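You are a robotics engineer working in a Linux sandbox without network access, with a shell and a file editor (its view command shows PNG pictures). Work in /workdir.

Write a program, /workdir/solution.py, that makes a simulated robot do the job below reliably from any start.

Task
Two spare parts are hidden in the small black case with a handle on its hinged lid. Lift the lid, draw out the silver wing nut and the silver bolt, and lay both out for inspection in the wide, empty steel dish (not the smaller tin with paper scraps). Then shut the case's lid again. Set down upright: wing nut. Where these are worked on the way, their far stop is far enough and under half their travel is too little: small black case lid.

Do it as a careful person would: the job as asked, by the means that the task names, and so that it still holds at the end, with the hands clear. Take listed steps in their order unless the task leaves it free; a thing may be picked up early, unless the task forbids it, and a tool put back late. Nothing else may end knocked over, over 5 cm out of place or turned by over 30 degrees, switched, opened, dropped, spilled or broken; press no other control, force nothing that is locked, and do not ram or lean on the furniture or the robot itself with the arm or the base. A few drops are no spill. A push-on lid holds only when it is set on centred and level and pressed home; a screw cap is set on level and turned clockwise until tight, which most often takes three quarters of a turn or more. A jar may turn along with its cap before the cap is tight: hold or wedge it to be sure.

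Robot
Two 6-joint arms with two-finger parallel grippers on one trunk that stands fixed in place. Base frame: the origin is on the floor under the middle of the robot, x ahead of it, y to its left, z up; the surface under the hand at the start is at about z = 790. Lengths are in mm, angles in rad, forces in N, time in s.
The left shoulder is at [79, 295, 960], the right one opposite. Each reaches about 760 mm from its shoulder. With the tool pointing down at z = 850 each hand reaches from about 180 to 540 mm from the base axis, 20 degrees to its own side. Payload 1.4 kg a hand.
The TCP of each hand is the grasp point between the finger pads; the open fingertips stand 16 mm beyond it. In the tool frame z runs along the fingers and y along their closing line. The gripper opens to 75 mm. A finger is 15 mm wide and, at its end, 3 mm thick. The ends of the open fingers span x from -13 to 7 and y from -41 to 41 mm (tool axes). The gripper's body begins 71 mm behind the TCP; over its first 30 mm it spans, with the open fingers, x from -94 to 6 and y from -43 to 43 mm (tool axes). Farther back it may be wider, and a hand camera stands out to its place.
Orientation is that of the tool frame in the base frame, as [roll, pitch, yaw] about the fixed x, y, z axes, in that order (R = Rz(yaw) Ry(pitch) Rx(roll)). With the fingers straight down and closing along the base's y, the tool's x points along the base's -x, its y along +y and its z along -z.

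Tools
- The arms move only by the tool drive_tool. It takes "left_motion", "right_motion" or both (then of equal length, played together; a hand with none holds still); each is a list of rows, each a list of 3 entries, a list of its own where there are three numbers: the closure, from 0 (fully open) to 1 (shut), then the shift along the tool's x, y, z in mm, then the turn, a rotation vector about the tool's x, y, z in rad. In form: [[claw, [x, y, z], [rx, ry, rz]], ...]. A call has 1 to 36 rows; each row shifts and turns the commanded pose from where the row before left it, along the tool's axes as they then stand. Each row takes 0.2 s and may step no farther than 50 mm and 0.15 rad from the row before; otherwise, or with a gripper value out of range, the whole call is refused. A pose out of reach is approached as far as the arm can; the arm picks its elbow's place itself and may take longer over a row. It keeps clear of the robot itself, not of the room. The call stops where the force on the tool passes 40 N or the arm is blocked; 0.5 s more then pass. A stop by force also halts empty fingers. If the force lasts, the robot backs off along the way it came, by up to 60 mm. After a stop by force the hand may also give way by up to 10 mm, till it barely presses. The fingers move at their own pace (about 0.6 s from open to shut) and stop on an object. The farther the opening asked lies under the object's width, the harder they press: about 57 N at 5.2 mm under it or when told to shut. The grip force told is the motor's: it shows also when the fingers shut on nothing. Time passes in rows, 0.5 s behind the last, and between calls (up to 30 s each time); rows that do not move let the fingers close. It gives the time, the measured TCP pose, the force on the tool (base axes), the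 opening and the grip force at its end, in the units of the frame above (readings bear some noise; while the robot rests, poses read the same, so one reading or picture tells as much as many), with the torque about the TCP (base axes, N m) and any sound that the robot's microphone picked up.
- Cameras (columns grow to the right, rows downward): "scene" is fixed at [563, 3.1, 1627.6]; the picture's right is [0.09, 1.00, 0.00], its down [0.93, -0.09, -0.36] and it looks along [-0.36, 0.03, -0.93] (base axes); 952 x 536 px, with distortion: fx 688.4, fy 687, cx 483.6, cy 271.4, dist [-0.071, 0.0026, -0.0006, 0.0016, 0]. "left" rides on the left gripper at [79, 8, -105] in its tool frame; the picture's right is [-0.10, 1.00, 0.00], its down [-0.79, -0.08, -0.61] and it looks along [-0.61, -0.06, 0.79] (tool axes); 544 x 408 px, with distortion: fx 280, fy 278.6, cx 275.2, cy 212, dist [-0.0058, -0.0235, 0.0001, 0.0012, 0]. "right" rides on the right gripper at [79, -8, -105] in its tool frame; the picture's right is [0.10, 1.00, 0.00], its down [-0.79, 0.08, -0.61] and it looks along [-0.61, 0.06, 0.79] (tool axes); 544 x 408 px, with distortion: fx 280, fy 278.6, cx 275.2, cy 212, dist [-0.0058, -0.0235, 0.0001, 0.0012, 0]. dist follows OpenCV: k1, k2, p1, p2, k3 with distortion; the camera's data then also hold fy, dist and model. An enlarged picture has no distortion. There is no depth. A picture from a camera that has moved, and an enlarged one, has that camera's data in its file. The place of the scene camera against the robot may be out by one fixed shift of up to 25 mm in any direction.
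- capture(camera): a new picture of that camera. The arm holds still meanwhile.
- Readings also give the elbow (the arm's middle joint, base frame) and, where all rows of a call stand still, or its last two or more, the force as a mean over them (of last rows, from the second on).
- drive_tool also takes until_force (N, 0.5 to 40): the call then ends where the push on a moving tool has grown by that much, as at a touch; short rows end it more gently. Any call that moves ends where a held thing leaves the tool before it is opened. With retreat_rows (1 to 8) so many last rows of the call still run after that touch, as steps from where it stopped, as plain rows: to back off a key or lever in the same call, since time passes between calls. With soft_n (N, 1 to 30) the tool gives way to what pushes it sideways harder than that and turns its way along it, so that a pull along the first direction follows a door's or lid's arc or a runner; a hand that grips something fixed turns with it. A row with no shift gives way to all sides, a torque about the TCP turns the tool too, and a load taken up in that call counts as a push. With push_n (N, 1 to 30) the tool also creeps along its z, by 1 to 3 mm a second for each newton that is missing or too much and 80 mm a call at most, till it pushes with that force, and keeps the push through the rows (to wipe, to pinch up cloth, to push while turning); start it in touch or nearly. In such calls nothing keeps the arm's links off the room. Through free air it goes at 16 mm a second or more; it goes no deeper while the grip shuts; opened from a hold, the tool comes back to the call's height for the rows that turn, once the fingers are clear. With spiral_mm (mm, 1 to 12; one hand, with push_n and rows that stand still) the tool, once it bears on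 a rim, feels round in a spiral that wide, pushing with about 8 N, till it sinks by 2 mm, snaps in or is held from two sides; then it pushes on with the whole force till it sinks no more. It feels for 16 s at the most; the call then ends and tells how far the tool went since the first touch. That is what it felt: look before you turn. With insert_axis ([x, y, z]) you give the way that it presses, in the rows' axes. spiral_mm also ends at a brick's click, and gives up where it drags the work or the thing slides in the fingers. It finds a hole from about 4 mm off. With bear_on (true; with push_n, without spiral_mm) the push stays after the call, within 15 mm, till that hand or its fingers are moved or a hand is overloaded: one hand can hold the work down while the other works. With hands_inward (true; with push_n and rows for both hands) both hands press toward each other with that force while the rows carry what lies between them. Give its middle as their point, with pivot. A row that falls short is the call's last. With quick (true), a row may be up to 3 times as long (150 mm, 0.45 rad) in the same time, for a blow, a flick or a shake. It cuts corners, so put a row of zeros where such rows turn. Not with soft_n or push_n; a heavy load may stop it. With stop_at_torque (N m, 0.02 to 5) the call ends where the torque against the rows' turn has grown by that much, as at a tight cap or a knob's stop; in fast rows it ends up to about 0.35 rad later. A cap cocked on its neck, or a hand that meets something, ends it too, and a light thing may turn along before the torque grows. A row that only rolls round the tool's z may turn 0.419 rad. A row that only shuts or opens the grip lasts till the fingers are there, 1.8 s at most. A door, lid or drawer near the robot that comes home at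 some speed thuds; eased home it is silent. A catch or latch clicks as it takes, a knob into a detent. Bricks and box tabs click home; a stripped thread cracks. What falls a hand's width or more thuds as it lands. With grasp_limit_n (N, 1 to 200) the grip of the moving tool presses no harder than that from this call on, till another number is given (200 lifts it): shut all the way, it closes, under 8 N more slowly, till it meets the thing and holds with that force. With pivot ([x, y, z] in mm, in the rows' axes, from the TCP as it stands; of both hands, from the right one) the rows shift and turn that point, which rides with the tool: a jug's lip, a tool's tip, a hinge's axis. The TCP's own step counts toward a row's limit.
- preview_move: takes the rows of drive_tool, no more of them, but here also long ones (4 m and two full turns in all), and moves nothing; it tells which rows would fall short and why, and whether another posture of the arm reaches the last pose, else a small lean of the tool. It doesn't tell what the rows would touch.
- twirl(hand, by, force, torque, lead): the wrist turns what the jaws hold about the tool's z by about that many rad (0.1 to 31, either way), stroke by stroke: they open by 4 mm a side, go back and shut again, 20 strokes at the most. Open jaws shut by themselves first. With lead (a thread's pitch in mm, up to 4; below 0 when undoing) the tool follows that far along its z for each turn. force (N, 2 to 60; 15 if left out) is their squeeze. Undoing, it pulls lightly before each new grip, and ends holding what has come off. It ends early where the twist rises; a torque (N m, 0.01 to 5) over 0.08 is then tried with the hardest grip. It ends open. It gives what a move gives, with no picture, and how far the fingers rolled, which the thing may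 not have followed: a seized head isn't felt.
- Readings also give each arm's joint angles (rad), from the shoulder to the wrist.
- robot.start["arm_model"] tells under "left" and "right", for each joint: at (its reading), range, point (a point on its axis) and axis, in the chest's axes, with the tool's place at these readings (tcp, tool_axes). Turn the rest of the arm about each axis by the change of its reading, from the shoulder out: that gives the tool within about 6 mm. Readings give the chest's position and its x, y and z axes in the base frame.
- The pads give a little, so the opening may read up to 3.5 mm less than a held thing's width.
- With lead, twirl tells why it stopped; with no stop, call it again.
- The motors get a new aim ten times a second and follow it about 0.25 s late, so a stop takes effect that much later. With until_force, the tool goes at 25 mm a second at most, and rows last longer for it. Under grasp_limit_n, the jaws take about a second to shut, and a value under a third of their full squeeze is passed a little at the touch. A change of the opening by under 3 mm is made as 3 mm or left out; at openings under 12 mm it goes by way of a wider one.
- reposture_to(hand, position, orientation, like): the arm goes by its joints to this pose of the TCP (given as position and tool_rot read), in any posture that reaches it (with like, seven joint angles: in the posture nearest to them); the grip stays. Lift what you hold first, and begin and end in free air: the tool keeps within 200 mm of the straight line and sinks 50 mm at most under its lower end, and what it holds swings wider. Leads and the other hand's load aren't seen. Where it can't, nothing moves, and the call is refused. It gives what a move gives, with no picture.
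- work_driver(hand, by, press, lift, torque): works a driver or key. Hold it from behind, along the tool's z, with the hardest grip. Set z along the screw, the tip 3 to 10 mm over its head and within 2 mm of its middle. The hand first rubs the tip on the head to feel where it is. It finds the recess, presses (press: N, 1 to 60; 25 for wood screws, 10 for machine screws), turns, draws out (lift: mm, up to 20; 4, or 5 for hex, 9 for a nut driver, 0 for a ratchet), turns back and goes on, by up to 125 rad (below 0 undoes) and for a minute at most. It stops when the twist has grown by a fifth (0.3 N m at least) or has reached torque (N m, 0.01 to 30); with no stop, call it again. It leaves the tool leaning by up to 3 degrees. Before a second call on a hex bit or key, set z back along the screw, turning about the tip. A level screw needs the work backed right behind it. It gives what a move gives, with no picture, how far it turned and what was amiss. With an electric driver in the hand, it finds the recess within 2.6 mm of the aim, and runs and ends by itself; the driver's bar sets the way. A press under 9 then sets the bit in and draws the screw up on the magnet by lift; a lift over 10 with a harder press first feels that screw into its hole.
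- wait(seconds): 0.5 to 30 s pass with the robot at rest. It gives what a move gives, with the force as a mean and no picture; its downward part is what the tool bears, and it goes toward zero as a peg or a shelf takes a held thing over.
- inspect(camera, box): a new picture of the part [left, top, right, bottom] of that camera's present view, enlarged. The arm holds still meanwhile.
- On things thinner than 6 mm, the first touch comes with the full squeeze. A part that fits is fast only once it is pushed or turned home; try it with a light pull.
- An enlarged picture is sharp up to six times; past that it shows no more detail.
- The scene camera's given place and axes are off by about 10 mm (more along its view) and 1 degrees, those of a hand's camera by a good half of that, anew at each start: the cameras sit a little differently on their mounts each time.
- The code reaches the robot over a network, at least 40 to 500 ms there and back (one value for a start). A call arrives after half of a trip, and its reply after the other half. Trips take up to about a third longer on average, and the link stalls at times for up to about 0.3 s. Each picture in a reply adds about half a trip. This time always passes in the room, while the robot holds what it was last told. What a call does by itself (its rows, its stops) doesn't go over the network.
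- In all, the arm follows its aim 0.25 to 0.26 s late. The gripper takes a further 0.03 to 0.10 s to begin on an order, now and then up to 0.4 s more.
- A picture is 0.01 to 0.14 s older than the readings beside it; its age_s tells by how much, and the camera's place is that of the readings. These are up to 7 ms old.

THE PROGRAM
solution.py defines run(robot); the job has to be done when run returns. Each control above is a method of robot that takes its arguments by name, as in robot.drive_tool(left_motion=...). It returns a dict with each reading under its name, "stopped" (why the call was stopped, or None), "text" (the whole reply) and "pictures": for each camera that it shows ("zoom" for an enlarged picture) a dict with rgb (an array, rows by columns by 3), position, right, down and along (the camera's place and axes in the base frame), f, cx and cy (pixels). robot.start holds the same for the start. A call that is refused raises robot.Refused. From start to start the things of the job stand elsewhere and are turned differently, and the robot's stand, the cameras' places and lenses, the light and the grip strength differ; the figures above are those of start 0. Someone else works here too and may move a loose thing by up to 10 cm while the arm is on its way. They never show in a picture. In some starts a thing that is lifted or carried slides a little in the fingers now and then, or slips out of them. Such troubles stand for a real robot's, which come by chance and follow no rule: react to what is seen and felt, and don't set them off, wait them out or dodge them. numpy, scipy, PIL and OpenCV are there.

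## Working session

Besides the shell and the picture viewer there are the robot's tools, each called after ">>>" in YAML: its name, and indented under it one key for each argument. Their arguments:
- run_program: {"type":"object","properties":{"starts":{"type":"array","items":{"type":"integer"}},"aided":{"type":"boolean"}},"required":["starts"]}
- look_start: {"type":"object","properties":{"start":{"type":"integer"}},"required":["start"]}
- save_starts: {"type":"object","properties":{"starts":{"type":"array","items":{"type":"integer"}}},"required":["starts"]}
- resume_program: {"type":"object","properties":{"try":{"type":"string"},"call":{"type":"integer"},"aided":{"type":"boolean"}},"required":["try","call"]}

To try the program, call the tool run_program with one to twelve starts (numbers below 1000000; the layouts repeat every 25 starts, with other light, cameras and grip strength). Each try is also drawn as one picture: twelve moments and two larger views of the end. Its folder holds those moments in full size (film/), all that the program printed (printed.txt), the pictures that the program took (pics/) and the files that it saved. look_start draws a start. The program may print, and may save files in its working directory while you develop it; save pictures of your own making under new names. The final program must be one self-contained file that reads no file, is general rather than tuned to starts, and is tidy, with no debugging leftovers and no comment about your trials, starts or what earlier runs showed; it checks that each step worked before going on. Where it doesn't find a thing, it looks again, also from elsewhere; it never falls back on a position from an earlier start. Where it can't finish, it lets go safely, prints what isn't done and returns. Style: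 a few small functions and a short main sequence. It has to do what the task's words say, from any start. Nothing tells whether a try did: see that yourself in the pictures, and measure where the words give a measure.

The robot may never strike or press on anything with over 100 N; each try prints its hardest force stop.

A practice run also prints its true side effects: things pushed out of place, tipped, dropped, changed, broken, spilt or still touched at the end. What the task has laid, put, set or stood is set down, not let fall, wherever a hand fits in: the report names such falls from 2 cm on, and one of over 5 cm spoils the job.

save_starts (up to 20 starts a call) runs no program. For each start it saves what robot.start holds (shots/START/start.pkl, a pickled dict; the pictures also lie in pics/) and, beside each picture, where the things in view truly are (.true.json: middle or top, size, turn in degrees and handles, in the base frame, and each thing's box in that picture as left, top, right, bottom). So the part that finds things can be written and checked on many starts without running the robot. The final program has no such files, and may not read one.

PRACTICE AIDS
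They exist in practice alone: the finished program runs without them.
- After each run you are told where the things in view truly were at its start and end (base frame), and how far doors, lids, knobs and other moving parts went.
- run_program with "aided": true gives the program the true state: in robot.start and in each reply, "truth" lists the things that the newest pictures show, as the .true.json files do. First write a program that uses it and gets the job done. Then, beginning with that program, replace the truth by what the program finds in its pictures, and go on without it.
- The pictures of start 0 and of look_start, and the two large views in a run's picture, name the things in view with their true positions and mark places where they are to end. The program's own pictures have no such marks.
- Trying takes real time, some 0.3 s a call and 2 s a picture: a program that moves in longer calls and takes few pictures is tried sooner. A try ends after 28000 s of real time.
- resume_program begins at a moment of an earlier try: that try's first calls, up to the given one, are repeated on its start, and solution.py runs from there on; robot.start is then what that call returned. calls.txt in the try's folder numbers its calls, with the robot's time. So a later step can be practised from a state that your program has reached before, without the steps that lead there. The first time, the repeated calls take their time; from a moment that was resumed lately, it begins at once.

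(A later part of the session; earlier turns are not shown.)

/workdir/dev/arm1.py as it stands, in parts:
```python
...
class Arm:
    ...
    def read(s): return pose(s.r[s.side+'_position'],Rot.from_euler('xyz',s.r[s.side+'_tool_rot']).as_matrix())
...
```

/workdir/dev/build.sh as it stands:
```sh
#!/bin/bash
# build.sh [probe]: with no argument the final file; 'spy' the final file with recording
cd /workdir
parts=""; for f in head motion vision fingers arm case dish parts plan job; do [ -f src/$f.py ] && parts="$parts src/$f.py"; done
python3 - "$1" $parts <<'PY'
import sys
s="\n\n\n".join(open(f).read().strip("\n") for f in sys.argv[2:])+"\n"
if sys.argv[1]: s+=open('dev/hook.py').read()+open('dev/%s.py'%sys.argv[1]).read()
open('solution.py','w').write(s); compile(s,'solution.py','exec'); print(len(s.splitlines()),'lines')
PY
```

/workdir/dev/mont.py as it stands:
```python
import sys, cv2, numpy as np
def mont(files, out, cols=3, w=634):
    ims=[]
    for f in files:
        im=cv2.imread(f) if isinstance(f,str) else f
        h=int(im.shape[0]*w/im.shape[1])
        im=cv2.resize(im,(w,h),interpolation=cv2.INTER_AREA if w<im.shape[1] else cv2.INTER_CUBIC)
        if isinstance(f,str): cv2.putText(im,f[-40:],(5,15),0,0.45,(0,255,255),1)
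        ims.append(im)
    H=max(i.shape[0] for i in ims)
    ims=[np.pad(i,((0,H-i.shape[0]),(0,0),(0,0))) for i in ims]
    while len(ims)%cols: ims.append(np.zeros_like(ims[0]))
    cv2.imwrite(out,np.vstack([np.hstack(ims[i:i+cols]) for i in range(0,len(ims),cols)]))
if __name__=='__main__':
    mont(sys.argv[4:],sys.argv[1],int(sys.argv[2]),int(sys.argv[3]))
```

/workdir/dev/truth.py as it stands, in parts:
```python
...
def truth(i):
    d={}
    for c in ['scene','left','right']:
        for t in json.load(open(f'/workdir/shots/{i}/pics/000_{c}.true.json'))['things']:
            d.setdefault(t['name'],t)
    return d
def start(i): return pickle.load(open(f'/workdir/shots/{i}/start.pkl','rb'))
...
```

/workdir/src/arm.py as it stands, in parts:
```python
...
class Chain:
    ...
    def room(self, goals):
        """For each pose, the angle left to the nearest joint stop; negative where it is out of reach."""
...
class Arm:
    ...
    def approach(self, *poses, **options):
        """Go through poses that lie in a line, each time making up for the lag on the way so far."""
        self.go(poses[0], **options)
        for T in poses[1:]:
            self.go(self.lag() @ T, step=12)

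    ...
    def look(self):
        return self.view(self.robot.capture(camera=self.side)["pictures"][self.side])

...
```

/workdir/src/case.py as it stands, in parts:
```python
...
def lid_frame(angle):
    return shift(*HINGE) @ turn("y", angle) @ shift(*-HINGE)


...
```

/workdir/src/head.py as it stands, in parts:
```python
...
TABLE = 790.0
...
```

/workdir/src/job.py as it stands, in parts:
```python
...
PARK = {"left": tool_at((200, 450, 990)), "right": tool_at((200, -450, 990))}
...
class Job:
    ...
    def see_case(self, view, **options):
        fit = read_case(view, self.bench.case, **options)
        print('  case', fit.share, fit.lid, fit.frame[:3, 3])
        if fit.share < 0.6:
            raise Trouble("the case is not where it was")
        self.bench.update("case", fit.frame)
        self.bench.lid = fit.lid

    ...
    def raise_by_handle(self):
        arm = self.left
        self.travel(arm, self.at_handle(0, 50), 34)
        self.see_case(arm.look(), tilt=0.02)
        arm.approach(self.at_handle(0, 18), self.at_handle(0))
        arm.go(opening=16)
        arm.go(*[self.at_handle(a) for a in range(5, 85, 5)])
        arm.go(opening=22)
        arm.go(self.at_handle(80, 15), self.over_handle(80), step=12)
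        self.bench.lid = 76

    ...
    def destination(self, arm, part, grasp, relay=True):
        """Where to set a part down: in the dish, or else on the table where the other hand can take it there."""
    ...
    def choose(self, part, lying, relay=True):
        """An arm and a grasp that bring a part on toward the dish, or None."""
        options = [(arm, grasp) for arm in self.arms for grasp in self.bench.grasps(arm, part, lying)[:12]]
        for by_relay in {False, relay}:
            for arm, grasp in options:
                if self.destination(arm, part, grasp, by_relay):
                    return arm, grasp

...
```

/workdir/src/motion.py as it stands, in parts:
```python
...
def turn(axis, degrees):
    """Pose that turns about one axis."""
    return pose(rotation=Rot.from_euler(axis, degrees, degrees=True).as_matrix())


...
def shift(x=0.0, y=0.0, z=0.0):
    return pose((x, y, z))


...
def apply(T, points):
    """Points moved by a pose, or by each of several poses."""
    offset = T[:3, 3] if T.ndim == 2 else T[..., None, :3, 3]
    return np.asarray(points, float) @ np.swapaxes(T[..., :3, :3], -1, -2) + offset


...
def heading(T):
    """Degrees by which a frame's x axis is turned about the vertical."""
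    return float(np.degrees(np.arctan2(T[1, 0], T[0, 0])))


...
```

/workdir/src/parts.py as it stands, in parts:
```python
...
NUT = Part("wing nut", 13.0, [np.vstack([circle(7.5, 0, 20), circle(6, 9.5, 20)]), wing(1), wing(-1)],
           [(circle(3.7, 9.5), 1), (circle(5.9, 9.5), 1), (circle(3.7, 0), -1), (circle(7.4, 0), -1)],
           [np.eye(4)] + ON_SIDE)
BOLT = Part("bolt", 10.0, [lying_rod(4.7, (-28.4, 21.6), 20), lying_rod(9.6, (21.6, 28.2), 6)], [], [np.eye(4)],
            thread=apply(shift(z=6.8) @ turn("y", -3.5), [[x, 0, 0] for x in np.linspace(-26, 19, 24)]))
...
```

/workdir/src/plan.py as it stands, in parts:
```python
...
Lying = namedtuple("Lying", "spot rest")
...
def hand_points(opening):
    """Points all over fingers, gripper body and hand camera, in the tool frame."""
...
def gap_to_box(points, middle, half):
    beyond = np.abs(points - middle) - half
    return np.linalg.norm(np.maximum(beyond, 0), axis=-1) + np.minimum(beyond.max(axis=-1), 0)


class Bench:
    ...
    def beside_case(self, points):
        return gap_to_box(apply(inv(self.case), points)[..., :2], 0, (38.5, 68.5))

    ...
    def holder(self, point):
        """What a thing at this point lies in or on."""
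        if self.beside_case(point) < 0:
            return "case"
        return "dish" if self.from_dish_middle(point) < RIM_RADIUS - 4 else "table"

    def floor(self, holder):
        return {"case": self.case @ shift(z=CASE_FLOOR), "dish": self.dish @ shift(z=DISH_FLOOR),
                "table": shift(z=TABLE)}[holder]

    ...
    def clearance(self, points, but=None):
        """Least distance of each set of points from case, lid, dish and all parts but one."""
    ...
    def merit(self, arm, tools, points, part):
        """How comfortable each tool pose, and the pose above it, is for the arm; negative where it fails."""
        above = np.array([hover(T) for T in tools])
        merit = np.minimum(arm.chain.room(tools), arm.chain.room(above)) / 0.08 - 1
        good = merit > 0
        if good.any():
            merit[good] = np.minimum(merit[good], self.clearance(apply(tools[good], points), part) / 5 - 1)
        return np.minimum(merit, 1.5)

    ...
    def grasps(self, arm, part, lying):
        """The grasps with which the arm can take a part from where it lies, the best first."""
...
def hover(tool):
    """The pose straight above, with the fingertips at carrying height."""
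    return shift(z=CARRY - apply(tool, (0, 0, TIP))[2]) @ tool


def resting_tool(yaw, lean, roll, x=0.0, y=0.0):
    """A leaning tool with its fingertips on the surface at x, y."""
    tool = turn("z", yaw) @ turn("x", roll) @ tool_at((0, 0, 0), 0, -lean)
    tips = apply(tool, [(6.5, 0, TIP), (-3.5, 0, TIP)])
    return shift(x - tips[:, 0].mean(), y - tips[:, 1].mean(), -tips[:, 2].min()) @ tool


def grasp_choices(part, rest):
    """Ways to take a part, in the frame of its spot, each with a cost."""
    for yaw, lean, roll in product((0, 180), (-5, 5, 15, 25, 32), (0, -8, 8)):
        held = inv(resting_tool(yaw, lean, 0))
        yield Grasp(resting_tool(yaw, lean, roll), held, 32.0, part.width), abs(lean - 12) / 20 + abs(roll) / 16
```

```bash
cd /workdir/dev; cat truth.py; cat > fake.py <<'E'
from base import *
class FakeRobot:
    def __init__(s,i): s.start=start(i)
def setup(i,case=None,dish=None):
    job=Job(FakeRobot(i)); T={x['name']:x for x in truth(i)} if isinstance(truth(i),list) else truth(i)
    c=T['small black case']['centre'] if case is None else case; d=T['steel parts dish']['centre'] if dish is None else dish
    b=job.bench; b.case=shift(c[0],c[1],TABLE); b.dish=shift(d[0],d[1],TABLE); b.lid=100
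    b.parts={NUT:Lying(b.floor('case')@shift(y=-35)@turn('z',90),0),BOLT:Lying(b.floor('case')@shift(y=30)@turn('z',90),0)}
    for a in job.arms: a.aim=PARK[a.side]
    return job
E
cat > t.py <<'E'
from fake import *
for i in range(15):
    job=setup(i); b=job.bench; t=time.time()
    print(i,b.case[:2,3],b.dish[:2,3],end=' ')
    for part in (NUT,BOLT):
        print('|',part.name,[len(b.grasps(a,part,b.parts[part])) for a in job.arms],end=' ')
        r=job.choose(part,b.parts[part])
        if r:
            p=job.destination(r[0],part,r[1]); print(r[0].side,b.holder(p.spot[:3,3]),p.spot[:2,3].round(),round(heading(p.spot)),end=' ')
    print('%.1fs'%(time.time()-t))
E
python3 t.py
```

```text
import json,glob,pickle,sys
import numpy as np
def truth(i):
    d={}
    for c in ['scene','left','right']:
        for t in json.load(open(f'/workdir/shots/{i}/pics/000_{c}.true.json'))['things']:
            d.setdefault(t['name'],t)
    return d
def start(i): return pickle.load(open(f'/workdir/shots/{i}/start.pkl','rb'))
if __name__=='__main__':
  for i in range(15):
    d=truth(i); s=start(i)
    l=d['small black case lid']; c=d['small black case']; di=d['steel parts dish']; sd=d.get('screw dish')
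    print(i,'case',c['centre'],c['size'],c['yaw'],'lid',l['centre'],l['handles'],l['axis'],l['pivot'],l['shut_open'])
    print('    dish',di['centre'],di['size'],sd['top'],sd['size'],'L',s['left_position'],'R',s['right_position'],'cam',s['pictures']['scene']['position'],s['pictures']['scene']['f'],s['pictures']['scene']['rgb'].shape, s['pictures']['left']['f'],s['pictures']['left']['rgb'].shape, s['chest position'])
    print('    ',[k for k in d])
0 [400. 100.] [397. -94.] | wing nut [0, 0] | bolt [2, 0] left dish [375. -83.] 60 0.3s
1 [450. 150.] [ 397. -190.] | wing nut [1, 0] left table [399.  14.] -40 | bolt [2, 0] left table [399.  14.] 140 3.5s
2 [450. 150.] [ 410. -122.] | wing nut [1, 0] left table [374.  41.] -40 | bolt [2, 0] left table [374.  41.] 140 1.8s
3 [450. 100.] [ 415. -115.] | wing nut [0, 0] | bolt [2, 0] left table [376.  14.] -60 0.7s
4 [400. 100.] [ 417. -208.] | wing nut [0, 0] | bolt [2, 0] left table [378. -39.] -40 1.7s
5 [450. 100.] [395. -87.] | wing nut [0, 0] | bolt [2, 0] left dish [384. -65.] 20 0.2s
6 [450. 100.] [ 455. -247.] | wing nut [0, 0] | bolt [2, 0] left table [392. -21.] -40 2.4s
7 [450. 100.] [ 435. -217.] | wing nut [0, 0] | bolt [2, 0] left table [385. -11.] -40 2.4s
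8 [400. 100.] [ 320. -167.] | wing nut [0, 0] | bolt [2, 0] left dish [ 298. -145.] 40 0.2s
9 [400. 100.] [ 361. -253.] | wing nut [0, 0] | bolt [2, 0] left table [319. -94.] -60 1.8s
10 [400. 150.] [ 366. -109.] | wing nut [0, 0] | bolt [2, 0] left dish [355. -87.] -160 0.2s
11 [450. 100.] [ 414. -225.] | wing nut [0, 0] | bolt [2, 0] left table [406. -30.] -40 1.7s
12 [450. 150.] [377. -75.] | wing nut [1, 0] left dish [355. -75.] -60 | bolt [2, 0] left dish [355. -75.] 120 0.6s
13 [400. 150.] [ 400. -163.] | wing nut [0, 0] | bolt [2, 0] left table [400.   9.] 140 1.5s
14 [350. 100.] [321. -88.] | wing nut [0, 1] right dish [ 321. -110.] 20 | bolt [1, 0] left dish [299. -88.] 120 0.6s
```

```bash
cd /workdir/dev; cat > t.py <<'E'
from fake import *
for i in (6,0):
  job=setup(i); b=job.bench
  for part in (NUT,BOLT):
    L=b.parts[part]; print(i,part.name)
    for yaw,lean,roll in product((0,180),(-5,5,15,25,32),(0,-8,8,-15,15)):
        T=L.spot@resting_tool(yaw,lean,roll); P=apply(T,hand_points(32))
        rooms=[min(a.chain.room([T,hover(T)])) for a in job.arms]
        if max(rooms)<0.03: continue
        in_lid = apply(inv(b.case @ lid_frame(b.lid)), P); cz=apply(inv(b.case),P)[:,2]
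        wall=np.maximum(np.abs(b.beside_case(P)) - 1.5, cz - 36); lid=np.minimum(gap_to_box(in_lid, (0, 0, 42), (41, 71, 6)), gap_to_box(in_lid, (0, 0, 64), (4, 40, 18)))
        print('  ',yaw,lean,roll,'room',np.round(rooms,2),'wall %.1f'%wall.min(),hand_points(32)[wall.argmin()],'lid %.1f'%lid.min(),hand_points(32)[lid.argmin()],'all %.1f'%b.clearance(P,part))
E
python3 t.py
```

```text
6 wing nut
   0 -5 0 room [ 0.07 -1.  ] wall 7.6 [-41.94 -29.37 -26.  ] lid 4.0 [-70.   -44.98 -68.  ] all 4.0
   0 -5 -8 room [ 0.05 -1.  ] wall 2.6 [-41.94  29.37 -26.  ] lid 16.0 [-70.   -44.98 -68.  ] all 2.6
   0 -5 8 room [ 0.09 -1.  ] wall 2.6 [-41.94 -29.37 -26.  ] lid -5.9 [ -31.5  -45.  -100. ] all -5.9
   0 -5 -15 room [ 0.04 -1.  ] wall -1.4 [-35.02  29.37 -26.  ] lid 24.3 [-36.78 -26.89 -20.  ] all -1.4
   0 -5 15 room [ 0.06 -1.  ] wall -1.4 [-35.02 -29.37 -26.  ] lid -5.5 [-56.79 -36.79 -44.  ] all -5.5
   0 5 8 room [ 0.03 -1.  ] wall 4.9 [-36.78 -26.89 -20.  ] lid -5.3 [  6.5  -42.94 -62.  ] all -5.3
   0 5 -15 room [-0.04  0.36] wall 0.8 [  6.5   29.37 -26.  ] lid 25.1 [  6.5  -22.96  -8.  ] all 0.8
   0 15 -8 room [-0.11  0.47] wall 4.1 [  6.5   29.37 -26.  ] lid 16.9 [  6.5  -44.98 -68.  ] all 4.1
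   0 15 -15 room [-0.14  0.68] wall -0.4 [  6.5   29.37 -26.  ] lid 24.7 [  6.5  -24.42 -14.  ] all -0.4
   0 25 0 room [-0.16  0.5 ] wall 7.6 [  6.5  -29.37 -26.  ] lid 4.3 [ -1.15 -44.98 -68.  ] all 4.3
   0 25 -8 room [-0.22  0.75] wall 2.9 [  6.5   29.37 -26.  ] lid 15.6 [  6.5  -42.94 -62.  ] all 2.9
   0 25 -15 room [-0.26  0.93] wall -0.7 [  6.5   29.37 -26.  ] lid 23.7 [  6.5  -26.89 -20.  ] all -0.7
   0 32 0 room [-0.32  0.7 ] wall 5.5 [  6.5  -29.37 -26.  ] lid 4.3 [ -8.8  -44.98 -68.  ] all 4.3
   0 32 -8 room [-0.3   0.92] wall 2.8 [ -0.42  29.37 -26.  ] lid 15.1 [  6.5  -38.87 -50.  ] all 2.8
   0 32 8 room [-1.    0.45] wall 2.8 [ -0.42 -29.37 -26.  ] lid -6.0 [-62.35 -44.98 -68.  ] all -6.0
   0 32 -15 room [-0.36  1.09] wall -0.8 [ -0.42  29.37 -26.  ] lid 22.3 [  6.5  -36.79 -44.  ] all -0.8
   180 -5 0 room [ 0.15 -0.18] wall 0.6 [-31.56 -24.42 -14.  ] lid 4.7 [-24.1   44.98 -68.  ] all 0.6
   180 -5 8 room [ 0.39 -0.2 ] wall -0.9 [-29.57 -26.89 -20.  ] lid 17.3 [-24.1   44.98 -68.  ] all -0.9
   180 -5 15 room [ 0.58 -0.21] wall -1.3 [-28.1  -29.37 -26.  ] lid 24.4 [-31.56  24.42 -14.  ] all -1.3
   180 5 0 room [ 0.35 -1.  ] wall 1.7 [-31.56  24.42 -14.  ] lid 5.1 [  6.5   44.98 -68.  ] all 1.7
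   180 5 -8 room [ 0.08 -1.  ] wall 1.7 [-31.56  24.42 -14.  ] lid -5.3 [  6.5   42.94 -62.  ] all -5.3
   180 5 8 room [ 0.57 -0.26] wall 1.7 [-31.56 -24.42 -14.  ] lid 17.8 [  6.5   44.98 -68.  ] all 1.7
   180 5 15 room [ 0.76 -0.28] wall 0.0 [-36.78 -26.89 -20.  ] lid 25.1 [ 6.5  22.96 -8.  ] all 0.0
   180 15 0 room [ 0.51 -1.  ] wall 7.8 [-31.56  24.42 -14.  ] lid 4.6 [  6.5   44.98 -68.  ] all 4.6
   180 15 -8 room [ 0.27 -1.  ] wall 4.1 [  6.5   29.37 -26.  ] lid -5.9 [   6.   45. -100.] all -5.9
   180 15 8 room [ 0.73 -1.  ] wall 4.1 [  6.5  -29.37 -26.  ] lid 16.9 [  6.5   44.98 -68.  ] all 4.1
   180 15 15 room [ 0.91 -0.37] wall -0.4 [  6.5  -29.37 -26.  ] lid 24.7 [  6.5   24.42 -14.  ] all -0.4
   180 25 0 room [ 0.66 -1.  ] wall 7.6 [  6.5  -29.37 -26.  ] lid 3.7 [  6.5   44.98 -68.  ] all 3.7
   180 25 -8 room [ 0.43 -1.  ] wall 2.9 [  6.5   29.37 -26.  ] lid -6.0 [  -6.5   45.  -100. ] all -6.0
   180 25 8 room [ 0.88 -1.  ] wall 2.9 [  6.5  -29.37 -26.  ] lid 15.3 [  6.5   44.98 -68.  ] all 2.9
   180 25 -15 room [ 0.21 -1.  ] wall -0.7 [  6.5   29.37 -26.  ] lid -6.0 [  6.5   36.79 -44.  ] all -6.0
   180 25 15 room [ 1.01 -1.  ] wall -0.7 [  6.5  -29.37 -26.  ] lid 23.7 [  6.5   26.89 -20.  ] all -0.7
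   180 32 0 room [ 0.76 -1.  ] wall 7.6 [ -0.42 -29.37 -26.  ] lid 2.9 [  6.5   44.98 -68.  ] all 2.9
   180 32 -8 room [ 0.54 -1.  ] wall 2.8 [ -0.42  29.37 -26.  ] lid -6.0 [-62.35  44.98 -68.  ] all -6.0
   180 32 8 room [ 0.97 -1.  ] wall 2.8 [ -0.42 -29.37 -26.  ] lid 13.7 [  6.5   44.98 -68.  ] all 2.8
   180 32 -15 room [ 0.33 -1.  ] wall -0.8 [ -0.42  29.37 -26.  ] lid -5.9 [ -0.53  36.79 -44.  ] all -5.9
   180 32 15 room [ 0.98 -1.  ] wall -0.8 [ -0.42 -29.37 -26.  ] lid 22.3 [  6.5   36.79 -44.  ] all -0.8
6 bolt
   0 -5 0 room [ 0.22 -1.  ] wall 1.3 [-36.78 -26.89 -20.  ] lid 4.6 [-31.75 -44.98 -68.  ] all 1.3
   0 -5 -8 room [ 0.2 -1. ] wall 1.3 [-36.78  26.89 -20.  ] lid 17.1 [-31.75 -44.98 -68.  ] all 1.3
   0 -5 8 room [ 0.23 -1.  ] wall 1.3 [-36.78 -26.89 -20.  ] lid -5.4 [-24.1  -42.94 -62.  ] all -5.4
   0 -5 -15 room [ 0.19 -1.  ] wall -1.3 [-28.1   29.37 -26.  ] lid 24.3 [-36.78 -26.89 -20.  ] all -1.3
   0 -5 15 room [ 0.12 -1.  ] wall -1.3 [-28.1  -29.37 -26.  ] lid -5.3 [-28.66 -36.79 -44.  ] all -5.3
   0 5 0 room [ 0.14 -1.  ] wall 6.7 [-31.56 -24.42 -14.  ] lid 5.1 [  6.5  -44.98 -68.  ] all 5.1
   0 5 -8 room [ 0.12 -1.  ] wall 3.5 [-36.78  26.89 -20.  ] lid 17.8 [  6.5  -44.98 -68.  ] all 3.5
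   0 5 8 room [ 0.17 -1.  ] wall 3.5 [-36.78 -26.89 -20.  ] lid -5.3 [  6.5  -42.94 -62.  ] all -5.3
   0 5 -15 room [ 0.11 -1.  ] wall 0.8 [  6.5   29.37 -26.  ] lid 25.1 [  6.5  -22.96  -8.  ] all 0.8
   0 15 0 room [ 0.06 -1.  ] wall 8.6 [  6.5  -29.37 -26.  ] lid 4.6 [  6.5  -44.98 -68.  ] all 4.6
   0 15 8 room [ 0.07 -1.  ] wall 4.1 [  6.5  -29.37 -26.  ] lid -5.9 [   6.  -45. -100.] all -5.9
   0 25 -8 room [-0.08  0.52] wall 2.9 [  6.5   29.37 -26.  ] lid 15.3 [  6.5  -44.98 -68.  ] all 2.9
   0 25 -15 room [-0.12  0.76] wall -0.7 [  6.5   29.37 -26.  ] lid 23.7 [  6.5  -26.89 -20.  ] all -0.7
   0 32 0 room [-0.11  0.5 ] wall 7.6 [ -0.42 -29.37 -26.  ] lid 2.9 [  6.5  -44.98 -68.  ] all 2.9
   0 32 -8 room [-0.17  0.78] wall 2.8 [ -0.42  29.37 -26.  ] lid 13.7 [  6.5  -44.98 -68.  ] all 2.8
   0 32 -15 room [-0.21  0.97] wall -0.8 [ -0.42  29.37 -26.  ] lid 22.3 [  6.5  -36.79 -44.  ] all -0.8
   180 -5 0 room [ 0.32 -1.  ] wall 7.6 [-41.94 -29.37 -26.  ] lid 4.0 [-70.    44.98 -68.  ] all 4.0
   180 -5 -8 room [ 0.08 -1.  ] wall 2.6 [-41.94  29.37 -26.  ] lid -5.9 [ -31.5   45.  -100. ] all -5.9
   180 -5 8 room [ 0.53 -0.29] wall 2.6 [-41.94 -29.37 -26.  ] lid 16.0 [-70.    44.98 -68.  ] all 2.6
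   180 -5 15 room [ 0.71 -0.3 ] wall -1.4 [-35.02 -29.37 -26.  ] lid 24.3 [-36.78  26.89 -20.  ] all -1.4
   180 5 0 room [ 0.45 -1.  ] wall 9.8 [  6.5  -29.37 -26.  ] lid 5.1 [  6.5   44.98 -68.  ] all 5.1
   180 5 -8 room [ 0.22 -1.  ] wall 4.9 [-36.78  26.89 -20.  ] lid -5.3 [  6.5   42.94 -62.  ] all -5.3
   180 5 8 room [ 0.66 -1.  ] wall 4.9 [-36.78 -26.89 -20.  ] lid 17.8 [  6.5   44.98 -68.  ] all 4.9
   180 5 15 room [ 0.84 -1.  ] wall 0.8 [  6.5  -29.37 -26.  ] lid 25.1 [ 6.5  22.96 -8.  ] all 0.8
   180 15 0 room [ 0.56 -1.  ] wall 8.6 [  6.5  -29.37 -26.  ] lid 4.6 [  6.5   44.98 -68.  ] all 4.6
   180 15 -8 room [ 0.33 -1.  ] wall 4.1 [  6.5   29.37 -26.  ] lid -5.9 [   6.   45. -100.] all -5.9
   180 15 8 room [ 0.77 -1.  ] wall 4.1 [  6.5  -29.37 -26.  ] lid 16.9 [  6.5   44.98 -68.  ] all 4.1
   180 15 -15 room [ 0.11 -1.  ] wall -0.4 [  6.5   29.37 -26.  ] lid -5.4 [  6.5   36.79 -44.  ] all -5.4
   180 15 15 room [ 0.93 -1.  ] wall -0.4 [  6.5  -29.37 -26.  ] lid 24.7 [  6.5   24.42 -14.  ] all -0.4
   180 25 0 room [ 0.65 -1.  ] wall 7.6 [  6.5  -29.37 -26.  ] lid 3.7 [  6.5   44.98 -68.  ] all 3.7
   180 25 -8 room [ 0.43 -1.  ] wall 2.9 [  6.5   29.37 -26.  ] lid -6.0 [-69.  45. -71.] all -6.0
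   180 25 8 room [ 0.86 -1.  ] wall 2.9 [  6.5  -29.37 -26.  ] lid 15.3 [  6.5   44.98 -68.  ] all 2.9
   180 25 -15 room [ 0.22 -1.  ] wall -0.7 [  6.5   29.37 -26.  ] lid -6.0 [  6.5   36.79 -44.  ] all -6.0
   180 25 15 room [ 0.87 -1.  ] wall -0.7 [  6.5  -29.37 -26.  ] lid 23.7 [  6.5   26.89 -20.  ] all -0.7
   180 32 0 room [ 0.71 -1.  ] wall 7.6 [ -0.42 -29.37 -26.  ] lid 3.8 [ -1.15  44.98 -68.  ] all 3.8
   180 32 -8 room [ 0.49 -1.  ] wall 2.8 [ -0.42  29.37 -26.  ] lid -6.0 [-62.35  44.98 -68.  ] all -6.0
   180 32 8 room [ 0.82 -1.  ] wall 2.8 [ -0.42 -29.37 -26.  ] lid 14.5 [  6.5   40.91 -56.  ] all 2.8
   180 32 -15 room [ 0.29 -1.  ] wall -0.8 [ -0.42  29.37 -26.  ] lid -5.9 [ -0.53  36.79 -44.  ] all -5.9
   180 32 15 room [ 0.83 -1.  ] wall -0.8 [ -0.42 -29.37 -26.  ] lid 22.3 [  6.5   36.79 -44.  ] all -0.8
0 wing nut
   0 -5 8 room [ 0.04 -1.  ] wall 2.6 [-41.94 -29.37 -26.  ] lid -5.9 [ -31.5  -45.  -100. ] all -5.9
   0 -5 -15 room [-0.03  0.14] wall -1.4 [-35.02  29.37 -26.  ] lid 24.3 [-36.78 -26.89 -20.  ] all -1.4
   0 -5 15 room [ 0.07 -1.  ] wall -1.4 [-35.02 -29.37 -26.  ] lid -5.5 [-56.79 -36.79 -44.  ] all -5.5
   0 5 -8 room [-0.09  0.34] wall 4.9 [-36.78  26.89 -20.  ] lid 17.8 [  6.5  -44.98 -68.  ] all 4.9
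   0 5 -15 room [-0.12  0.53] wall 0.8 [  6.5   29.37 -26.  ] lid 25.1 [  6.5  -22.96  -8.  ] all 0.8
   0 15 0 room [-0.14  0.42] wall 8.6 [  6.5  -29.37 -26.  ] lid 4.6 [  6.5  -44.98 -68.  ] all 4.6
   0 15 -8 room [-0.19  0.63] wall 4.1 [  6.5   29.37 -26.  ] lid 16.9 [  6.5  -44.98 -68.  ] all 4.1
   0 15 8 room [-0.09  0.13] wall 4.1 [  6.5  -29.37 -26.  ] lid -5.9 [-94. -45. -71.] all -5.9
   0 15 -15 room [-0.23  0.8 ] wall -0.4 [  6.5   29.37 -26.  ] lid 24.7 [  6.5  -24.42 -14.  ] all -0.4
   0 25 0 room [-0.23  0.69] wall 7.6 [  6.5  -29.37 -26.  ] lid 4.3 [ -1.15 -44.98 -68.  ] all 4.3
   0 25 -8 room [-0.29  0.88] wall 2.9 [  6.5   29.37 -26.  ] lid 15.6 [  6.5  -42.94 -62.  ] all 2.9
   0 25 8 room [-0.17  0.48] wall 2.9 [  6.5  -29.37 -26.  ] lid -6.0 [-69. -45. -71.] all -6.0
   0 25 -15 room [-0.35  1.03] wall -0.7 [  6.5   29.37 -26.  ] lid 23.7 [  6.5  -26.89 -20.  ] all -0.7
   0 25 15 room [-0.32  0.26] wall -0.7 [  6.5  -29.37 -26.  ] lid -6.0 [  6.5  -36.79 -44.  ] all -6.0
   0 32 0 room [-0.3   0.86] wall 5.5 [  6.5  -29.37 -26.  ] lid 4.3 [ -8.8  -44.98 -68.  ] all 4.3
   0 32 -8 room [-0.38  1.04] wall 2.8 [ -0.42  29.37 -26.  ] lid 15.1 [  6.5  -38.87 -50.  ] all 2.8
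   0 32 8 room [-0.28  0.67] wall 2.8 [ -0.42 -29.37 -26.  ] lid -6.0 [-62.35 -44.98 -68.  ] all -6.0
   0 32 -15 room [-0.45  1.19] wall -0.8 [ -0.42  29.37 -26.  ] lid 22.3 [  6.5  -36.79 -44.  ] all -0.8
   0 32 15 room [-1.    0.49] wall -0.8 [ -0.42 -29.37 -26.  ] lid -5.9 [ -0.53 -36.79 -44.  ] all -5.9
   180 -5 0 room [ 0.31 -0.24] wall 0.6 [-31.56 -24.42 -14.  ] lid 4.7 [-24.1   44.98 -68.  ] all 0.6
   180 -5 -8 room [ 0.11 -0.21] wall -0.9 [-29.57  26.89 -20.  ] lid -5.4 [-16.45  42.94 -62.  ] all -5.4
   180 -5 8 room [ 0.5  -0.27] wall -0.9 [-29.57 -26.89 -20.  ] lid 17.3 [-24.1   44.98 -68.  ] all -0.9
   180 -5 15 room [ 0.65 -0.29] wall -1.3 [-28.1  -29.37 -26.  ] lid 24.4 [-31.56  24.42 -14.  ] all -1.3
   180 5 0 room [ 0.48 -0.29] wall 1.7 [-31.56  24.42 -14.  ] lid 5.1 [  6.5   44.98 -68.  ] all 1.7
   180 5 -8 room [ 0.29 -0.25] wall 1.7 [-31.56  24.42 -14.  ] lid -5.3 [  6.5   42.94 -62.  ] all -5.3
   180 5 8 room [ 0.67 -0.33] wall 1.7 [-31.56 -24.42 -14.  ] lid 17.8 [  6.5   44.98 -68.  ] all 1.7
   180 5 -15 room [ 0.09 -1.  ] wall 0.0 [-36.78  26.89 -20.  ] lid -5.2 [ -19.   30. -100.] all -5.2
   180 5 15 room [ 0.83 -0.36] wall 0.0 [-36.78 -26.89 -20.  ] lid 25.1 [ 6.5  22.96 -8.  ] all 0.0
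   180 15 0 room [ 0.64 -1.  ] wall 7.8 [-31.56  24.42 -14.  ] lid 4.6 [  6.5   44.98 -68.  ] all 4.6
   180 15 -8 room [ 0.44 -1.  ] wall 4.1 [  6.5   29.37 -26.  ] lid -5.9 [   6.   45. -100.] all -5.9
   180 15 8 room [ 0.82 -0.41] wall 4.1 [  6.5  -29.37 -26.  ] lid 16.9 [  6.5   44.98 -68.  ] all 4.1
   180 15 -15 room [ 0.26 -1.  ] wall -0.4 [  6.5   29.37 -26.  ] lid -5.4 [  6.5   36.79 -44.  ] all -5.4
   180 15 15 room [ 0.99 -0.46] wall -0.4 [  6.5  -29.37 -26.  ] lid 24.7 [  6.5   24.42 -14.  ] all -0.4
   180 25 0 room [ 0.78 -1.  ] wall 7.6 [  6.5  -29.37 -26.  ] lid 3.7 [  6.5   44.98 -68.  ] all 3.7
   180 25 -8 room [ 0.59 -1.  ] wall 2.9 [  6.5   29.37 -26.  ] lid -6.0 [  -6.5   45.  -100. ] all -6.0
   180 25 8 room [ 0.97 -1.  ] wall 2.9 [  6.5  -29.37 -26.  ] lid 15.3 [  6.5   44.98 -68.  ] all 2.9
   180 25 -15 room [ 0.41 -1.  ] wall -0.7 [  6.5   29.37 -26.  ] lid -6.0 [  6.5   36.79 -44.  ] all -6.0
   180 25 15 room [ 0.97 -0.56] wall -0.7 [  6.5  -29.37 -26.  ] lid 23.7 [  6.5   26.89 -20.  ] all -0.7
   180 32 0 room [ 0.88 -1.  ] wall 7.6 [ -0.42 -29.37 -26.  ] lid 2.9 [  6.5   44.98 -68.  ] all 2.9
   180 32 -8 room [ 0.69 -1.  ] wall 2.8 [ -0.42  29.37 -26.  ] lid -6.0 [-62.35  44.98 -68.  ] all -6.0
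   180 32 8 room [ 1.02 -1.  ] wall 2.8 [ -0.42 -29.37 -26.  ] lid 13.7 [  6.5   44.98 -68.  ] all 2.8
   180 32 -15 room [ 0.51 -1.  ] wall -0.8 [ -0.42  29.37 -26.  ] lid -5.9 [ -0.53  36.79 -44.  ] all -5.9
   180 32 15 room [ 0.89 -1.  ] wall -0.8 [ -0.42 -29.37 -26.  ] lid 22.3 [  6.5   36.79 -44.  ] all -0.8
0 bolt
   0 -5 0 room [ 0.18 -1.  ] wall 1.3 [-36.78 -26.89 -20.  ] lid 4.6 [-31.75 -44.98 -68.  ] all 1.3
   0 -5 -8 room [ 0.16 -1.  ] wall 1.3 [-36.78  26.89 -20.  ] lid 17.1 [-31.75 -44.98 -68.  ] all 1.3
   0 -5 8 room [ 0.2 -1. ] wall 1.3 [-36.78 -26.89 -20.  ] lid -5.4 [-24.1  -42.94 -62.  ] all -5.4
   0 -5 -15 room [ 0.15 -1.  ] wall -1.3 [-28.1   29.37 -26.  ] lid 24.3 [-36.78 -26.89 -20.  ] all -1.3
   0 -5 15 room [ 0.22 -1.  ] wall -1.3 [-28.1  -29.37 -26.  ] lid -5.3 [-28.66 -36.79 -44.  ] all -5.3
   0 5 0 room [ 0.1 -1. ] wall 6.7 [-31.56 -24.42 -14.  ] lid 5.1 [  6.5  -44.98 -68.  ] all 5.1
   0 5 -8 room [ 0.07 -1.  ] wall 3.5 [-36.78  26.89 -20.  ] lid 17.8 [  6.5  -44.98 -68.  ] all 3.5
   0 5 8 room [ 0.13 -1.  ] wall 3.5 [-36.78 -26.89 -20.  ] lid -5.3 [  6.5  -42.94 -62.  ] all -5.3
   0 5 -15 room [ 0.05 -1.  ] wall 0.8 [  6.5   29.37 -26.  ] lid 25.1 [  6.5  -22.96  -8.  ] all 0.8
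   0 5 15 room [ 0.15 -1.  ] wall 0.8 [  6.5  -29.37 -26.  ] lid -5.2 [ -19.  -30. -100.] all -5.2
   0 15 -8 room [-0.03  0.34] wall 4.1 [  6.5   29.37 -26.  ] lid 16.9 [  6.5  -44.98 -68.  ] all 4.1
   0 15 8 room [ 0.04 -1.  ] wall 4.1 [  6.5  -29.37 -26.  ] lid -5.9 [   6.  -45. -100.] all -5.9
   0 15 -15 room [-0.07  0.58] wall -0.4 [  6.5   29.37 -26.  ] lid 24.7 [  6.5  -24.42 -14.  ] all -0.4
   0 15 15 room [ 0.05 -1.  ] wall -0.4 [  6.5  -29.37 -26.  ] lid -5.4 [  6.5  -36.79 -44.  ] all -5.4
   0 25 0 room [-0.1   0.51] wall 7.6 [  6.5  -29.37 -26.  ] lid 3.7 [  6.5  -44.98 -68.  ] all 3.7
   0 25 -8 room [-0.15  0.74] wall 2.9 [  6.5   29.37 -26.  ] lid 15.3 [  6.5  -44.98 -68.  ] all 2.9
   0 25 -15 room [-0.2  0.9] wall -0.7 [  6.5   29.37 -26.  ] lid 23.7 [  6.5  -26.89 -20.  ] all -0.7
   0 32 0 room [-0.18  0.76] wall 7.6 [ -0.42 -29.37 -26.  ] lid 2.9 [  6.5  -44.98 -68.  ] all 2.9
   0 32 -8 room [-0.24  0.94] wall 2.8 [ -0.42  29.37 -26.  ] lid 13.7 [  6.5  -44.98 -68.  ] all 2.8
   0 32 8 room [-0.12  0.54] wall 2.8 [ -0.42 -29.37 -26.  ] lid -6.0 [-62.35 -44.98 -68.  ] all -6.0
   0 32 -15 room [-0.3   1.09] wall -0.8 [ -0.42  29.37 -26.  ] lid 22.3 [  6.5  -36.79 -44.  ] all -0.8
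   0 32 15 room [-0.21  0.19] wall -0.8 [ -0.42 -29.37 -26.  ] lid -5.9 [ -0.53 -36.79 -44.  ] all -5.9
   180 -5 0 room [ 0.44 -0.34] wall 7.6 [-41.94 -29.37 -26.  ] lid 4.0 [-70.    44.98 -68.  ] all 4.0
   180 -5 -8 room [ 0.25 -1.  ] wall 2.6 [-41.94  29.37 -26.  ] lid -5.9 [ -31.5   45.  -100. ] all -5.9
   180 -5 8 room [ 0.61 -0.37] wall 2.6 [-41.94 -29.37 -26.  ] lid 16.0 [-70.    44.98 -68.  ] all 2.6
   180 -5 -15 room [ 0.08 -1.  ] wall -1.4 [-35.02  29.37 -26.  ] lid -5.5 [-56.79  36.79 -44.  ] all -5.5
   180 -5 15 room [ 0.77 -0.38] wall -1.4 [-35.02 -29.37 -26.  ] lid 24.3 [-36.78  26.89 -20.  ] all -1.4
   180 5 0 room [ 0.56 -1.  ] wall 9.8 [  6.5  -29.37 -26.  ] lid 5.1 [  6.5   44.98 -68.  ] all 5.1
   180 5 -8 room [ 0.37 -1.  ] wall 4.9 [-36.78  26.89 -20.  ] lid -5.3 [  6.5   42.94 -62.  ] all -5.3
   180 5 8 room [ 0.74 -0.42] wall 4.9 [-36.78 -26.89 -20.  ] lid 17.8 [  6.5   44.98 -68.  ] all 4.9
   180 5 -15 room [ 0.19 -1.  ] wall 0.8 [  6.5   29.37 -26.  ] lid -5.2 [ -19.   30. -100.] all -5.2
   180 5 15 room [ 0.9  -0.45] wall 0.8 [  6.5  -29.37 -26.  ] lid 25.1 [ 6.5  22.96 -8.  ] all 0.8
   180 15 0 room [ 0.66 -1.  ] wall 8.6 [  6.5  -29.37 -26.  ] lid 4.6 [  6.5   44.98 -68.  ] all 4.6
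   180 15 -8 room [ 0.47 -1.  ] wall 4.1 [  6.5   29.37 -26.  ] lid -5.9 [   6.   45. -100.] all -5.9
   180 15 8 room [ 0.85 -1.  ] wall 4.1 [  6.5  -29.37 -26.  ] lid 16.9 [  6.5   44.98 -68.  ] all 4.1
   180 15 -15 room [ 0.29 -1.  ] wall -0.4 [  6.5   29.37 -26.  ] lid -5.4 [  6.5   36.79 -44.  ] all -5.4
   180 15 15 room [ 0.92 -1.  ] wall -0.4 [  6.5  -29.37 -26.  ] lid 24.7 [  6.5   24.42 -14.  ] all -0.4
   180 25 0 room [ 0.76 -1.  ] wall 7.6 [  6.5  -29.37 -26.  ] lid 3.7 [  6.5   44.98 -68.  ] all 3.7
   180 25 -8 room [ 0.56 -1.  ] wall 2.9 [  6.5   29.37 -26.  ] lid -6.0 [-69.  45. -71.] all -6.0
   180 25 8 room [ 0.91 -1.  ] wall 2.9 [  6.5  -29.37 -26.  ] lid 15.3 [  6.5   44.98 -68.  ] all 2.9
   180 25 -15 room [ 0.39 -1.  ] wall -0.7 [  6.5   29.37 -26.  ] lid -6.0 [  6.5   36.79 -44.  ] all -6.0
   180 25 15 room [ 0.83 -1.  ] wall -0.7 [  6.5  -29.37 -26.  ] lid 23.7 [  6.5   26.89 -20.  ] all -0.7
   180 32 0 room [ 0.82 -1.  ] wall 7.6 [ -0.42 -29.37 -26.  ] lid 3.8 [ -1.15  44.98 -68.  ] all 3.8
   180 32 -8 room [ 0.62 -1.  ] wall 2.8 [ -0.42  29.37 -26.  ] lid -6.0 [-62.35  44.98 -68.  ] all -6.0
   180 32 8 room [ 0.87 -1.  ] wall 2.8 [ -0.42 -29.37 -26.  ] lid 14.5 [  6.5   40.91 -56.  ] all 2.8
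   180 32 -15 room [ 0.45 -1.  ] wall -0.8 [ -0.42  29.37 -26.  ] lid -5.9 [ -0.53  36.79 -44.  ] all -5.9
   180 32 15 room [ 0.79 -1.  ] wall -0.8 [ -0.42 -29.37 -26.  ] lid 22.3 [  6.5   36.79 -44.  ] all -0.8
```

```bash
cd /workdir; python3 - <<'E'
s=open('src/plan.py').read()
s=s.replace("self.clearance(apply(tools[good], points), part) / 5 - 1)\n        return np.minimum(merit, 1.5)","self.clearance(apply(tools[good], points), part) / 3 - 1)\n        return np.minimum(merit, 2.0)")
s=s.replace("(0, -8, 8)):","(0, -4, 4, -8, 8)):").replace("held, 32.0, part.width)","held, part.width + 17, part.width)")
open('src/plan.py','w').write(s)
s=open('src/job.py').read()
s=s.replace('''        self.see_case(arm.look(), tilt=0.02)
        arm.approach(''','''        self.see_case(arm.look(), tilt=0.02)
        if self.bench.lid > 10:
            return
        arm.approach(''')
open('src/job.py','w').write(s)
E
cd dev; cat > t.py <<'E'
from fake import *
for i in range(15):
    job=setup(i); b=job.bench; t=time.time()
    print(i,b.case[:2,3],b.dish[:2,3],end=' ')
    for part in (NUT,BOLT):
        print('|',part.name,[len(b.grasps(a,part,b.parts[part])) for a in job.arms],end=' ')
        r=job.choose(part,b.parts[part])
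        if r:
            p=job.destination(r[0],part,r[1]); print(r[0].side,np.degrees(Rot.from_matrix(r[1].tool[:3, :3]).as_euler('xyz')).round(),b.holder(p.spot[:3,3]),p.spot[:2,3].round(),round(heading(p.spot)),end=' ')
    print('%.1fs'%(time.time()-t))
E
python3 t.py; ./build.sh spy
```

```text
0 [400. 100.] [397. -94.] | wing nut [9, 11] left [176.  15.  -1.] dish [408. -72.] 140 | bolt [17, 7] left [176.  15.  -1.] dish [419. -83.] 120 0.6s
1 [450. 150.] [ 397. -190.] | wing nut [15, 5] left [176.  25.  -2.] dish [ 375. -190.] 120 | bolt [21, 0] left [176.  25.  -2.] dish [ 375. -190.] 120 1.0s
2 [450. 150.] [ 410. -122.] | wing nut [15, 5] left [176.  15.  -1.] dish [ 410. -100.] 140 | bolt [21, 0] left [176.  15.  -1.] dish [ 410. -100.] 140 0.6s
3 [450. 100.] [ 415. -115.] | wing nut [9, 7] left [176.  15.  -1.] dish [ 393. -115.] 120 | bolt [18, 4] left [176.  15.  -1.] dish [ 393. -115.] 120 0.6s
4 [400. 100.] [ 417. -208.] | wing nut [9, 11] left [175.  32.  -2.] dish [ 395. -208.] 120 | bolt [17, 7] left [175.  32.  -2.] dish [ 395. -208.] 120 1.4s
5 [450. 100.] [395. -87.] | wing nut [9, 5] left [176.  15.  -1.] dish [406. -65.] 140 | bolt [18, 4] left [176.  15.  -1.] dish [417. -76.] 120 0.5s
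6 [450. 100.] [ 455. -247.] | wing nut [9, 8] right [-176.   15. -179.] dish [ 455. -269.] 0 | bolt [18, 4] right [-175.   32. -178.] dish [ 455. -269.] 0 2.5s
7 [450. 100.] [ 435. -217.] | wing nut [9, 8] left [175.  32.  -2.] dish [ 424. -195.] 120 | bolt [18, 4] right [-175.   32. -178.] dish [ 435. -239.] 0 1.7s
8 [400. 100.] [ 320. -167.] | wing nut [9, 11] left [176.  15.  -1.] dish [ 298. -167.] 100 | bolt [17, 7] left [176.  15.  -1.] dish [ 298. -178.] 120 0.6s
9 [400. 100.] [ 361. -253.] | wing nut [9, 11] left [175.  32.  -2.] dish [ 361. -231.] 120 | bolt [17, 7] left [175.  32.  -2.] dish [ 361. -231.] 120 1.4s
10 [400. 150.] [ 366. -109.] | wing nut [12, 8] left [176.  15.  -1.] dish [ 344. -109.] 120 | bolt [21, 4] left [176.  15.  -1.] dish [388. -98.] 120 0.6s
11 [450. 100.] [ 414. -225.] | wing nut [9, 8] left [175.  32.  -2.] dish [ 414. -203.] 120 | bolt [18, 4] left [175.  32.  -2.] dish [ 414. -203.] 120 1.5s
12 [450. 150.] [377. -75.] | wing nut [15, 2] left [176.  15.  -1.] dish [388. -53.] 140 | bolt [21, 0] left [176.  15.  -1.] dish [399. -64.] 120 0.6s
13 [400. 150.] [ 400. -163.] | wing nut [12, 8] left [176.  25.  -2.] dish [ 378. -163.] 100 | bolt [21, 4] left [176.  25.  -2.] dish [ 422. -152.] 120 0.9s
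14 [350. 100.] [321. -88.] | wing nut [9, 13] left [176.  15.  -1.] dish [299. -88.] 120 | bolt [15, 6] left [176.  15.  -1.] dish [343. -77.] 120 0.7s
1120 lines
```

>>> run_program:
  starts: [0,6,14,1]
  aided: true

```text
start 0: the program ran to its end; ended at 96 s after 65 calls; force stops 0; side effects: parts case is still touched; picture: runs/013_start0/film.png
truly, at the start (base frame, mm): small black case lid middle [401.0, 100.0, 835.0], turned to -0.0 degrees (shut 0.0, open 100.0); screw dish top [397.0, -94.0, 804.0], turned -150.0 degrees; steel parts dish middle [397.0, -94.0, 811.0], turned -150.0 degrees; small black case middle [400.0, 100.0, 808.0], turned -90.0 degrees; short white plate middle [565.0, 330.0, 795.0], turned 1.0 degrees; batch card middle [565.0, 40.0, 791.0], turned -87.0 degrees; liner paper wad middle [560.0, -241.0, 801.0]; scrap tin middle [580.0, -250.0, 820.0], turned -90.0 degrees; liner paper wad middle [578.0, -270.0, 803.0]; rubber stamp middle [710.0, 80.0, 829.0], turned -90.0 degrees
truly, at the end (base frame, mm): small black case lid middle [458.0, 100.0, 865.0], turned to 100.0 degrees (shut 0.0, open 100.0); wing nut middle [375.0, -99.0, 814.0], turned -60.0 degrees; screw dish top [397.0, -94.0, 804.0], turned -150.0 degrees; bolt middle [401.0, 129.0, 803.0], turned -89.0 degrees; small black case middle [402.0, 99.0, 808.0], turned -89.0 degrees; batch card middle [565.0, 40.0, 791.0], turned -87.0 degrees; steel parts dish middle [397.0, -94.0, 811.0], turned -150.0 degrees; short white plate middle [565.0, 330.0, 795.0], turned 1.0 degrees; rubber stamp middle [710.0, 80.0, 829.0], turned -90.0 degrees; ink pad middle [710.0, -20.0, 798.0], turned -90.0 degrees; tampon bundle middle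 [764.0, 184.0, 849.0], turned 50.0 degrees; clear jar middle [790.0, 190.0, 861.0], turned -78.0 degrees; liner paper wad middle [560.0, -241.0, 801.0]; tampon bundle middle [798.0, 215.0, 849.0], turned -20.0 degrees; copper lid middle [790.0, 190.0, 928.0], turned -78.0 degrees; tampon bundle middle [808.0, 170.0, 849.0], turned -90.0 degrees
truly, parts that move: small black case lid turns from 0 (shut) to 100 (open) degrees: -0 at the start, -0 to 100 on the way, 100 at the end
    raise Trouble(f"the {part.name} is not where it was")
<run_path>.Trouble: the bolt is not where it was
cpu 10

start 6: the program ran to its end; ended at 6 s after 3 calls; force stops 0; side effects: none; picture: runs/013_start6/film.png
truly, at the start (base frame, mm): small black case lid middle [451.0, 100.0, 835.0], turned to -0.0 degrees (shut 0.0, open 100.0); screw dish top [455.0, -247.0, 804.0], turned 173.0 degrees; small black case middle [450.0, 100.0, 808.0], turned -90.0 degrees; steel parts dish middle [455.0, -247.0, 811.0], turned 173.0 degrees; batch card middle [615.0, 40.0, 791.0], turned -87.0 degrees; short white plate middle [615.0, 330.0, 795.0], turned 1.0 degrees; liner paper wad middle [610.0, -241.0, 801.0]; scrap tin middle [630.0, -250.0, 820.0], turned -90.0 degrees
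truly, at the end (base frame, mm): small black case lid middle [451.0, 100.0, 835.0], turned to -0.0 degrees (shut 0.0, open 100.0); screw dish top [455.0, -247.0, 804.0], turned 173.0 degrees; steel parts dish middle [455.0, -247.0, 811.0], turned 173.0 degrees
truly, parts that move: small black case lid turns from 0 (shut) to 100 (open) degrees: -0 at the start, -0 to -0 on the way, -0 at the end
    raise Trouble(f"there is no free way for the {arm.side} arm to {goal[:3, 3].round()}")
<run_path>.Trouble: there is no free way for the left arm to [ 587. -473.  945.]
cpu 2

start 14: the program ran to its end; ended at 68 s after 55 calls; force stops 0; side effects: none; picture: runs/013_start14/film.png
truly, at the start (base frame, mm): small black case lid middle [351.0, 100.0, 835.0], turned to -0.0 degrees (shut 0.0, open 100.0); screw dish top [321.0, -88.0, 804.0], turned -120.0 degrees; steel parts dish middle [321.0, -88.0, 811.0], turned -120.0 degrees; small black case middle [350.0, 100.0, 808.0], turned -90.0 degrees; batch card middle [515.0, 40.0, 791.0], turned -87.0 degrees; short white plate middle [515.0, 330.0, 795.0], turned 1.0 degrees; liner paper wad middle [510.0, -241.0, 801.0]; scrap tin middle [530.0, -250.0, 820.0], turned -90.0 degrees; liner paper wad middle [528.0, -270.0, 803.0]; liner paper wad middle [549.0, -243.0, 799.0]; rubber stamp middle [660.0, 80.0, 829.0], turned -90.0 degrees; ink pad middle [660.0, -20.0, 798.0], turned -90.0 degrees
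truly, at the end (base frame, mm): small black case lid middle [409.0, 100.0, 865.0], turned to 100.0 degrees (shut 0.0, open 100.0); wing nut middle [296.0, -97.0, 814.0], turned -63.0 degrees; screw dish top [321.0, -88.0, 804.0], turned -120.0 degrees; bolt middle [352.0, 130.0, 803.0], turned -90.0 degrees; small black case middle [353.0, 100.0, 808.0], turned -90.0 degrees; batch card middle [515.0, 40.0, 791.0], turned -87.0 degrees; steel parts dish middle [321.0, -88.0, 811.0], turned -120.0 degrees; short white plate middle [515.0, 330.0, 795.0], turned 1.0 degrees; rubber stamp middle [660.0, 80.0, 829.0], turned -90.0 degrees; ink pad middle [660.0, -20.0, 798.0], turned -90.0 degrees; tampon bundle middle [714.0, 184.0, 849.0], turned 50.0 degrees; clear jar middle [740.0, 190.0, 861.0], turned -78.0 degrees; liner paper wad middle [510.0, -241.0, 801.0]; tampon bundle middle [748.0, 215.0, 849.0], turned -20.0 degrees; copper lid middle [740.0, 190.0, 928.0], turned -78.0 degrees; tampon bundle middle [758.0, 170.0, 849.0], turned -90.0 degrees
truly, parts that move: small black case lid turns from 0 (shut) to 100 (open) degrees: -0 at the start, -0 to 100 on the way, 100 at the end
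    raise Trouble(f"the {part.name} is not where it was")
<run_path>.Trouble: the bolt is not where it was
cpu 9

start 1: the program ran to its end; ended at 37 s after 26 calls; force stops 0; side effects: none; picture: runs/013_start1/film.png
truly, at the start (base frame, mm): small black case lid middle [451.0, 150.0, 835.0], turned to -0.0 degrees (shut 0.0, open 100.0); screw dish top [397.0, -190.0, 804.0], turned 152.0 degrees; steel parts dish middle [397.0, -190.0, 811.0], turned 152.0 degrees; small black case middle [450.0, 150.0, 808.0], turned -90.0 degrees; liner paper wad middle [610.0, -191.0, 801.0]; batch card middle [615.0, 90.0, 791.0], turned -87.0 degrees; scrap tin middle [630.0, -200.0, 820.0], turned -90.0 degrees
truly, at the end (base frame, mm): small black case lid middle [507.0, 150.0, 865.0], turned to 100.0 degrees (shut 0.0, open 100.0); wing nut middle [428.0, 135.0, 804.0], turned -88.0 degrees; screw dish top [397.0, -190.0, 804.0], turned 152.0 degrees; bolt middle [450.0, 180.0, 803.0], turned -90.0 degrees; small black case middle [450.0, 150.0, 808.0], turned -90.0 degrees; batch card middle [615.0, 90.0, 791.0], turned -87.0 degrees; rubber stamp middle [760.0, 130.0, 829.0], turned -90.0 degrees; ink pad middle [760.0, 30.0, 798.0], turned -90.0 degrees; short white plate middle [615.0, 380.0, 795.0], turned 1.0 degrees; steel parts dish middle [397.0, -190.0, 811.0], turned 152.0 degrees; liner paper wad middle [610.0, -191.0, 801.0]; scrap tin middle [630.0, -200.0, 820.0], turned -90.0 degrees; liner paper wad middle [649.0, -193.0, 799.0]; tampon bundle middle [814.0, 234.0, 849.0], turned 50.0 degrees; liner paper wad middle [628.0, -220.0, 803.0]; clear jar middle [840.0, 240.0, 861.0], turned -78.0 degrees
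truly, parts that move: small black case lid turns from 0 (shut) to 100 (open) degrees: -0 at the start, -0 to 100 on the way, 100 at the end
    raise Trouble(f"the {part.name} is not where it was")
<run_path>.Trouble: the wing nut is not where it was
cpu 5
```

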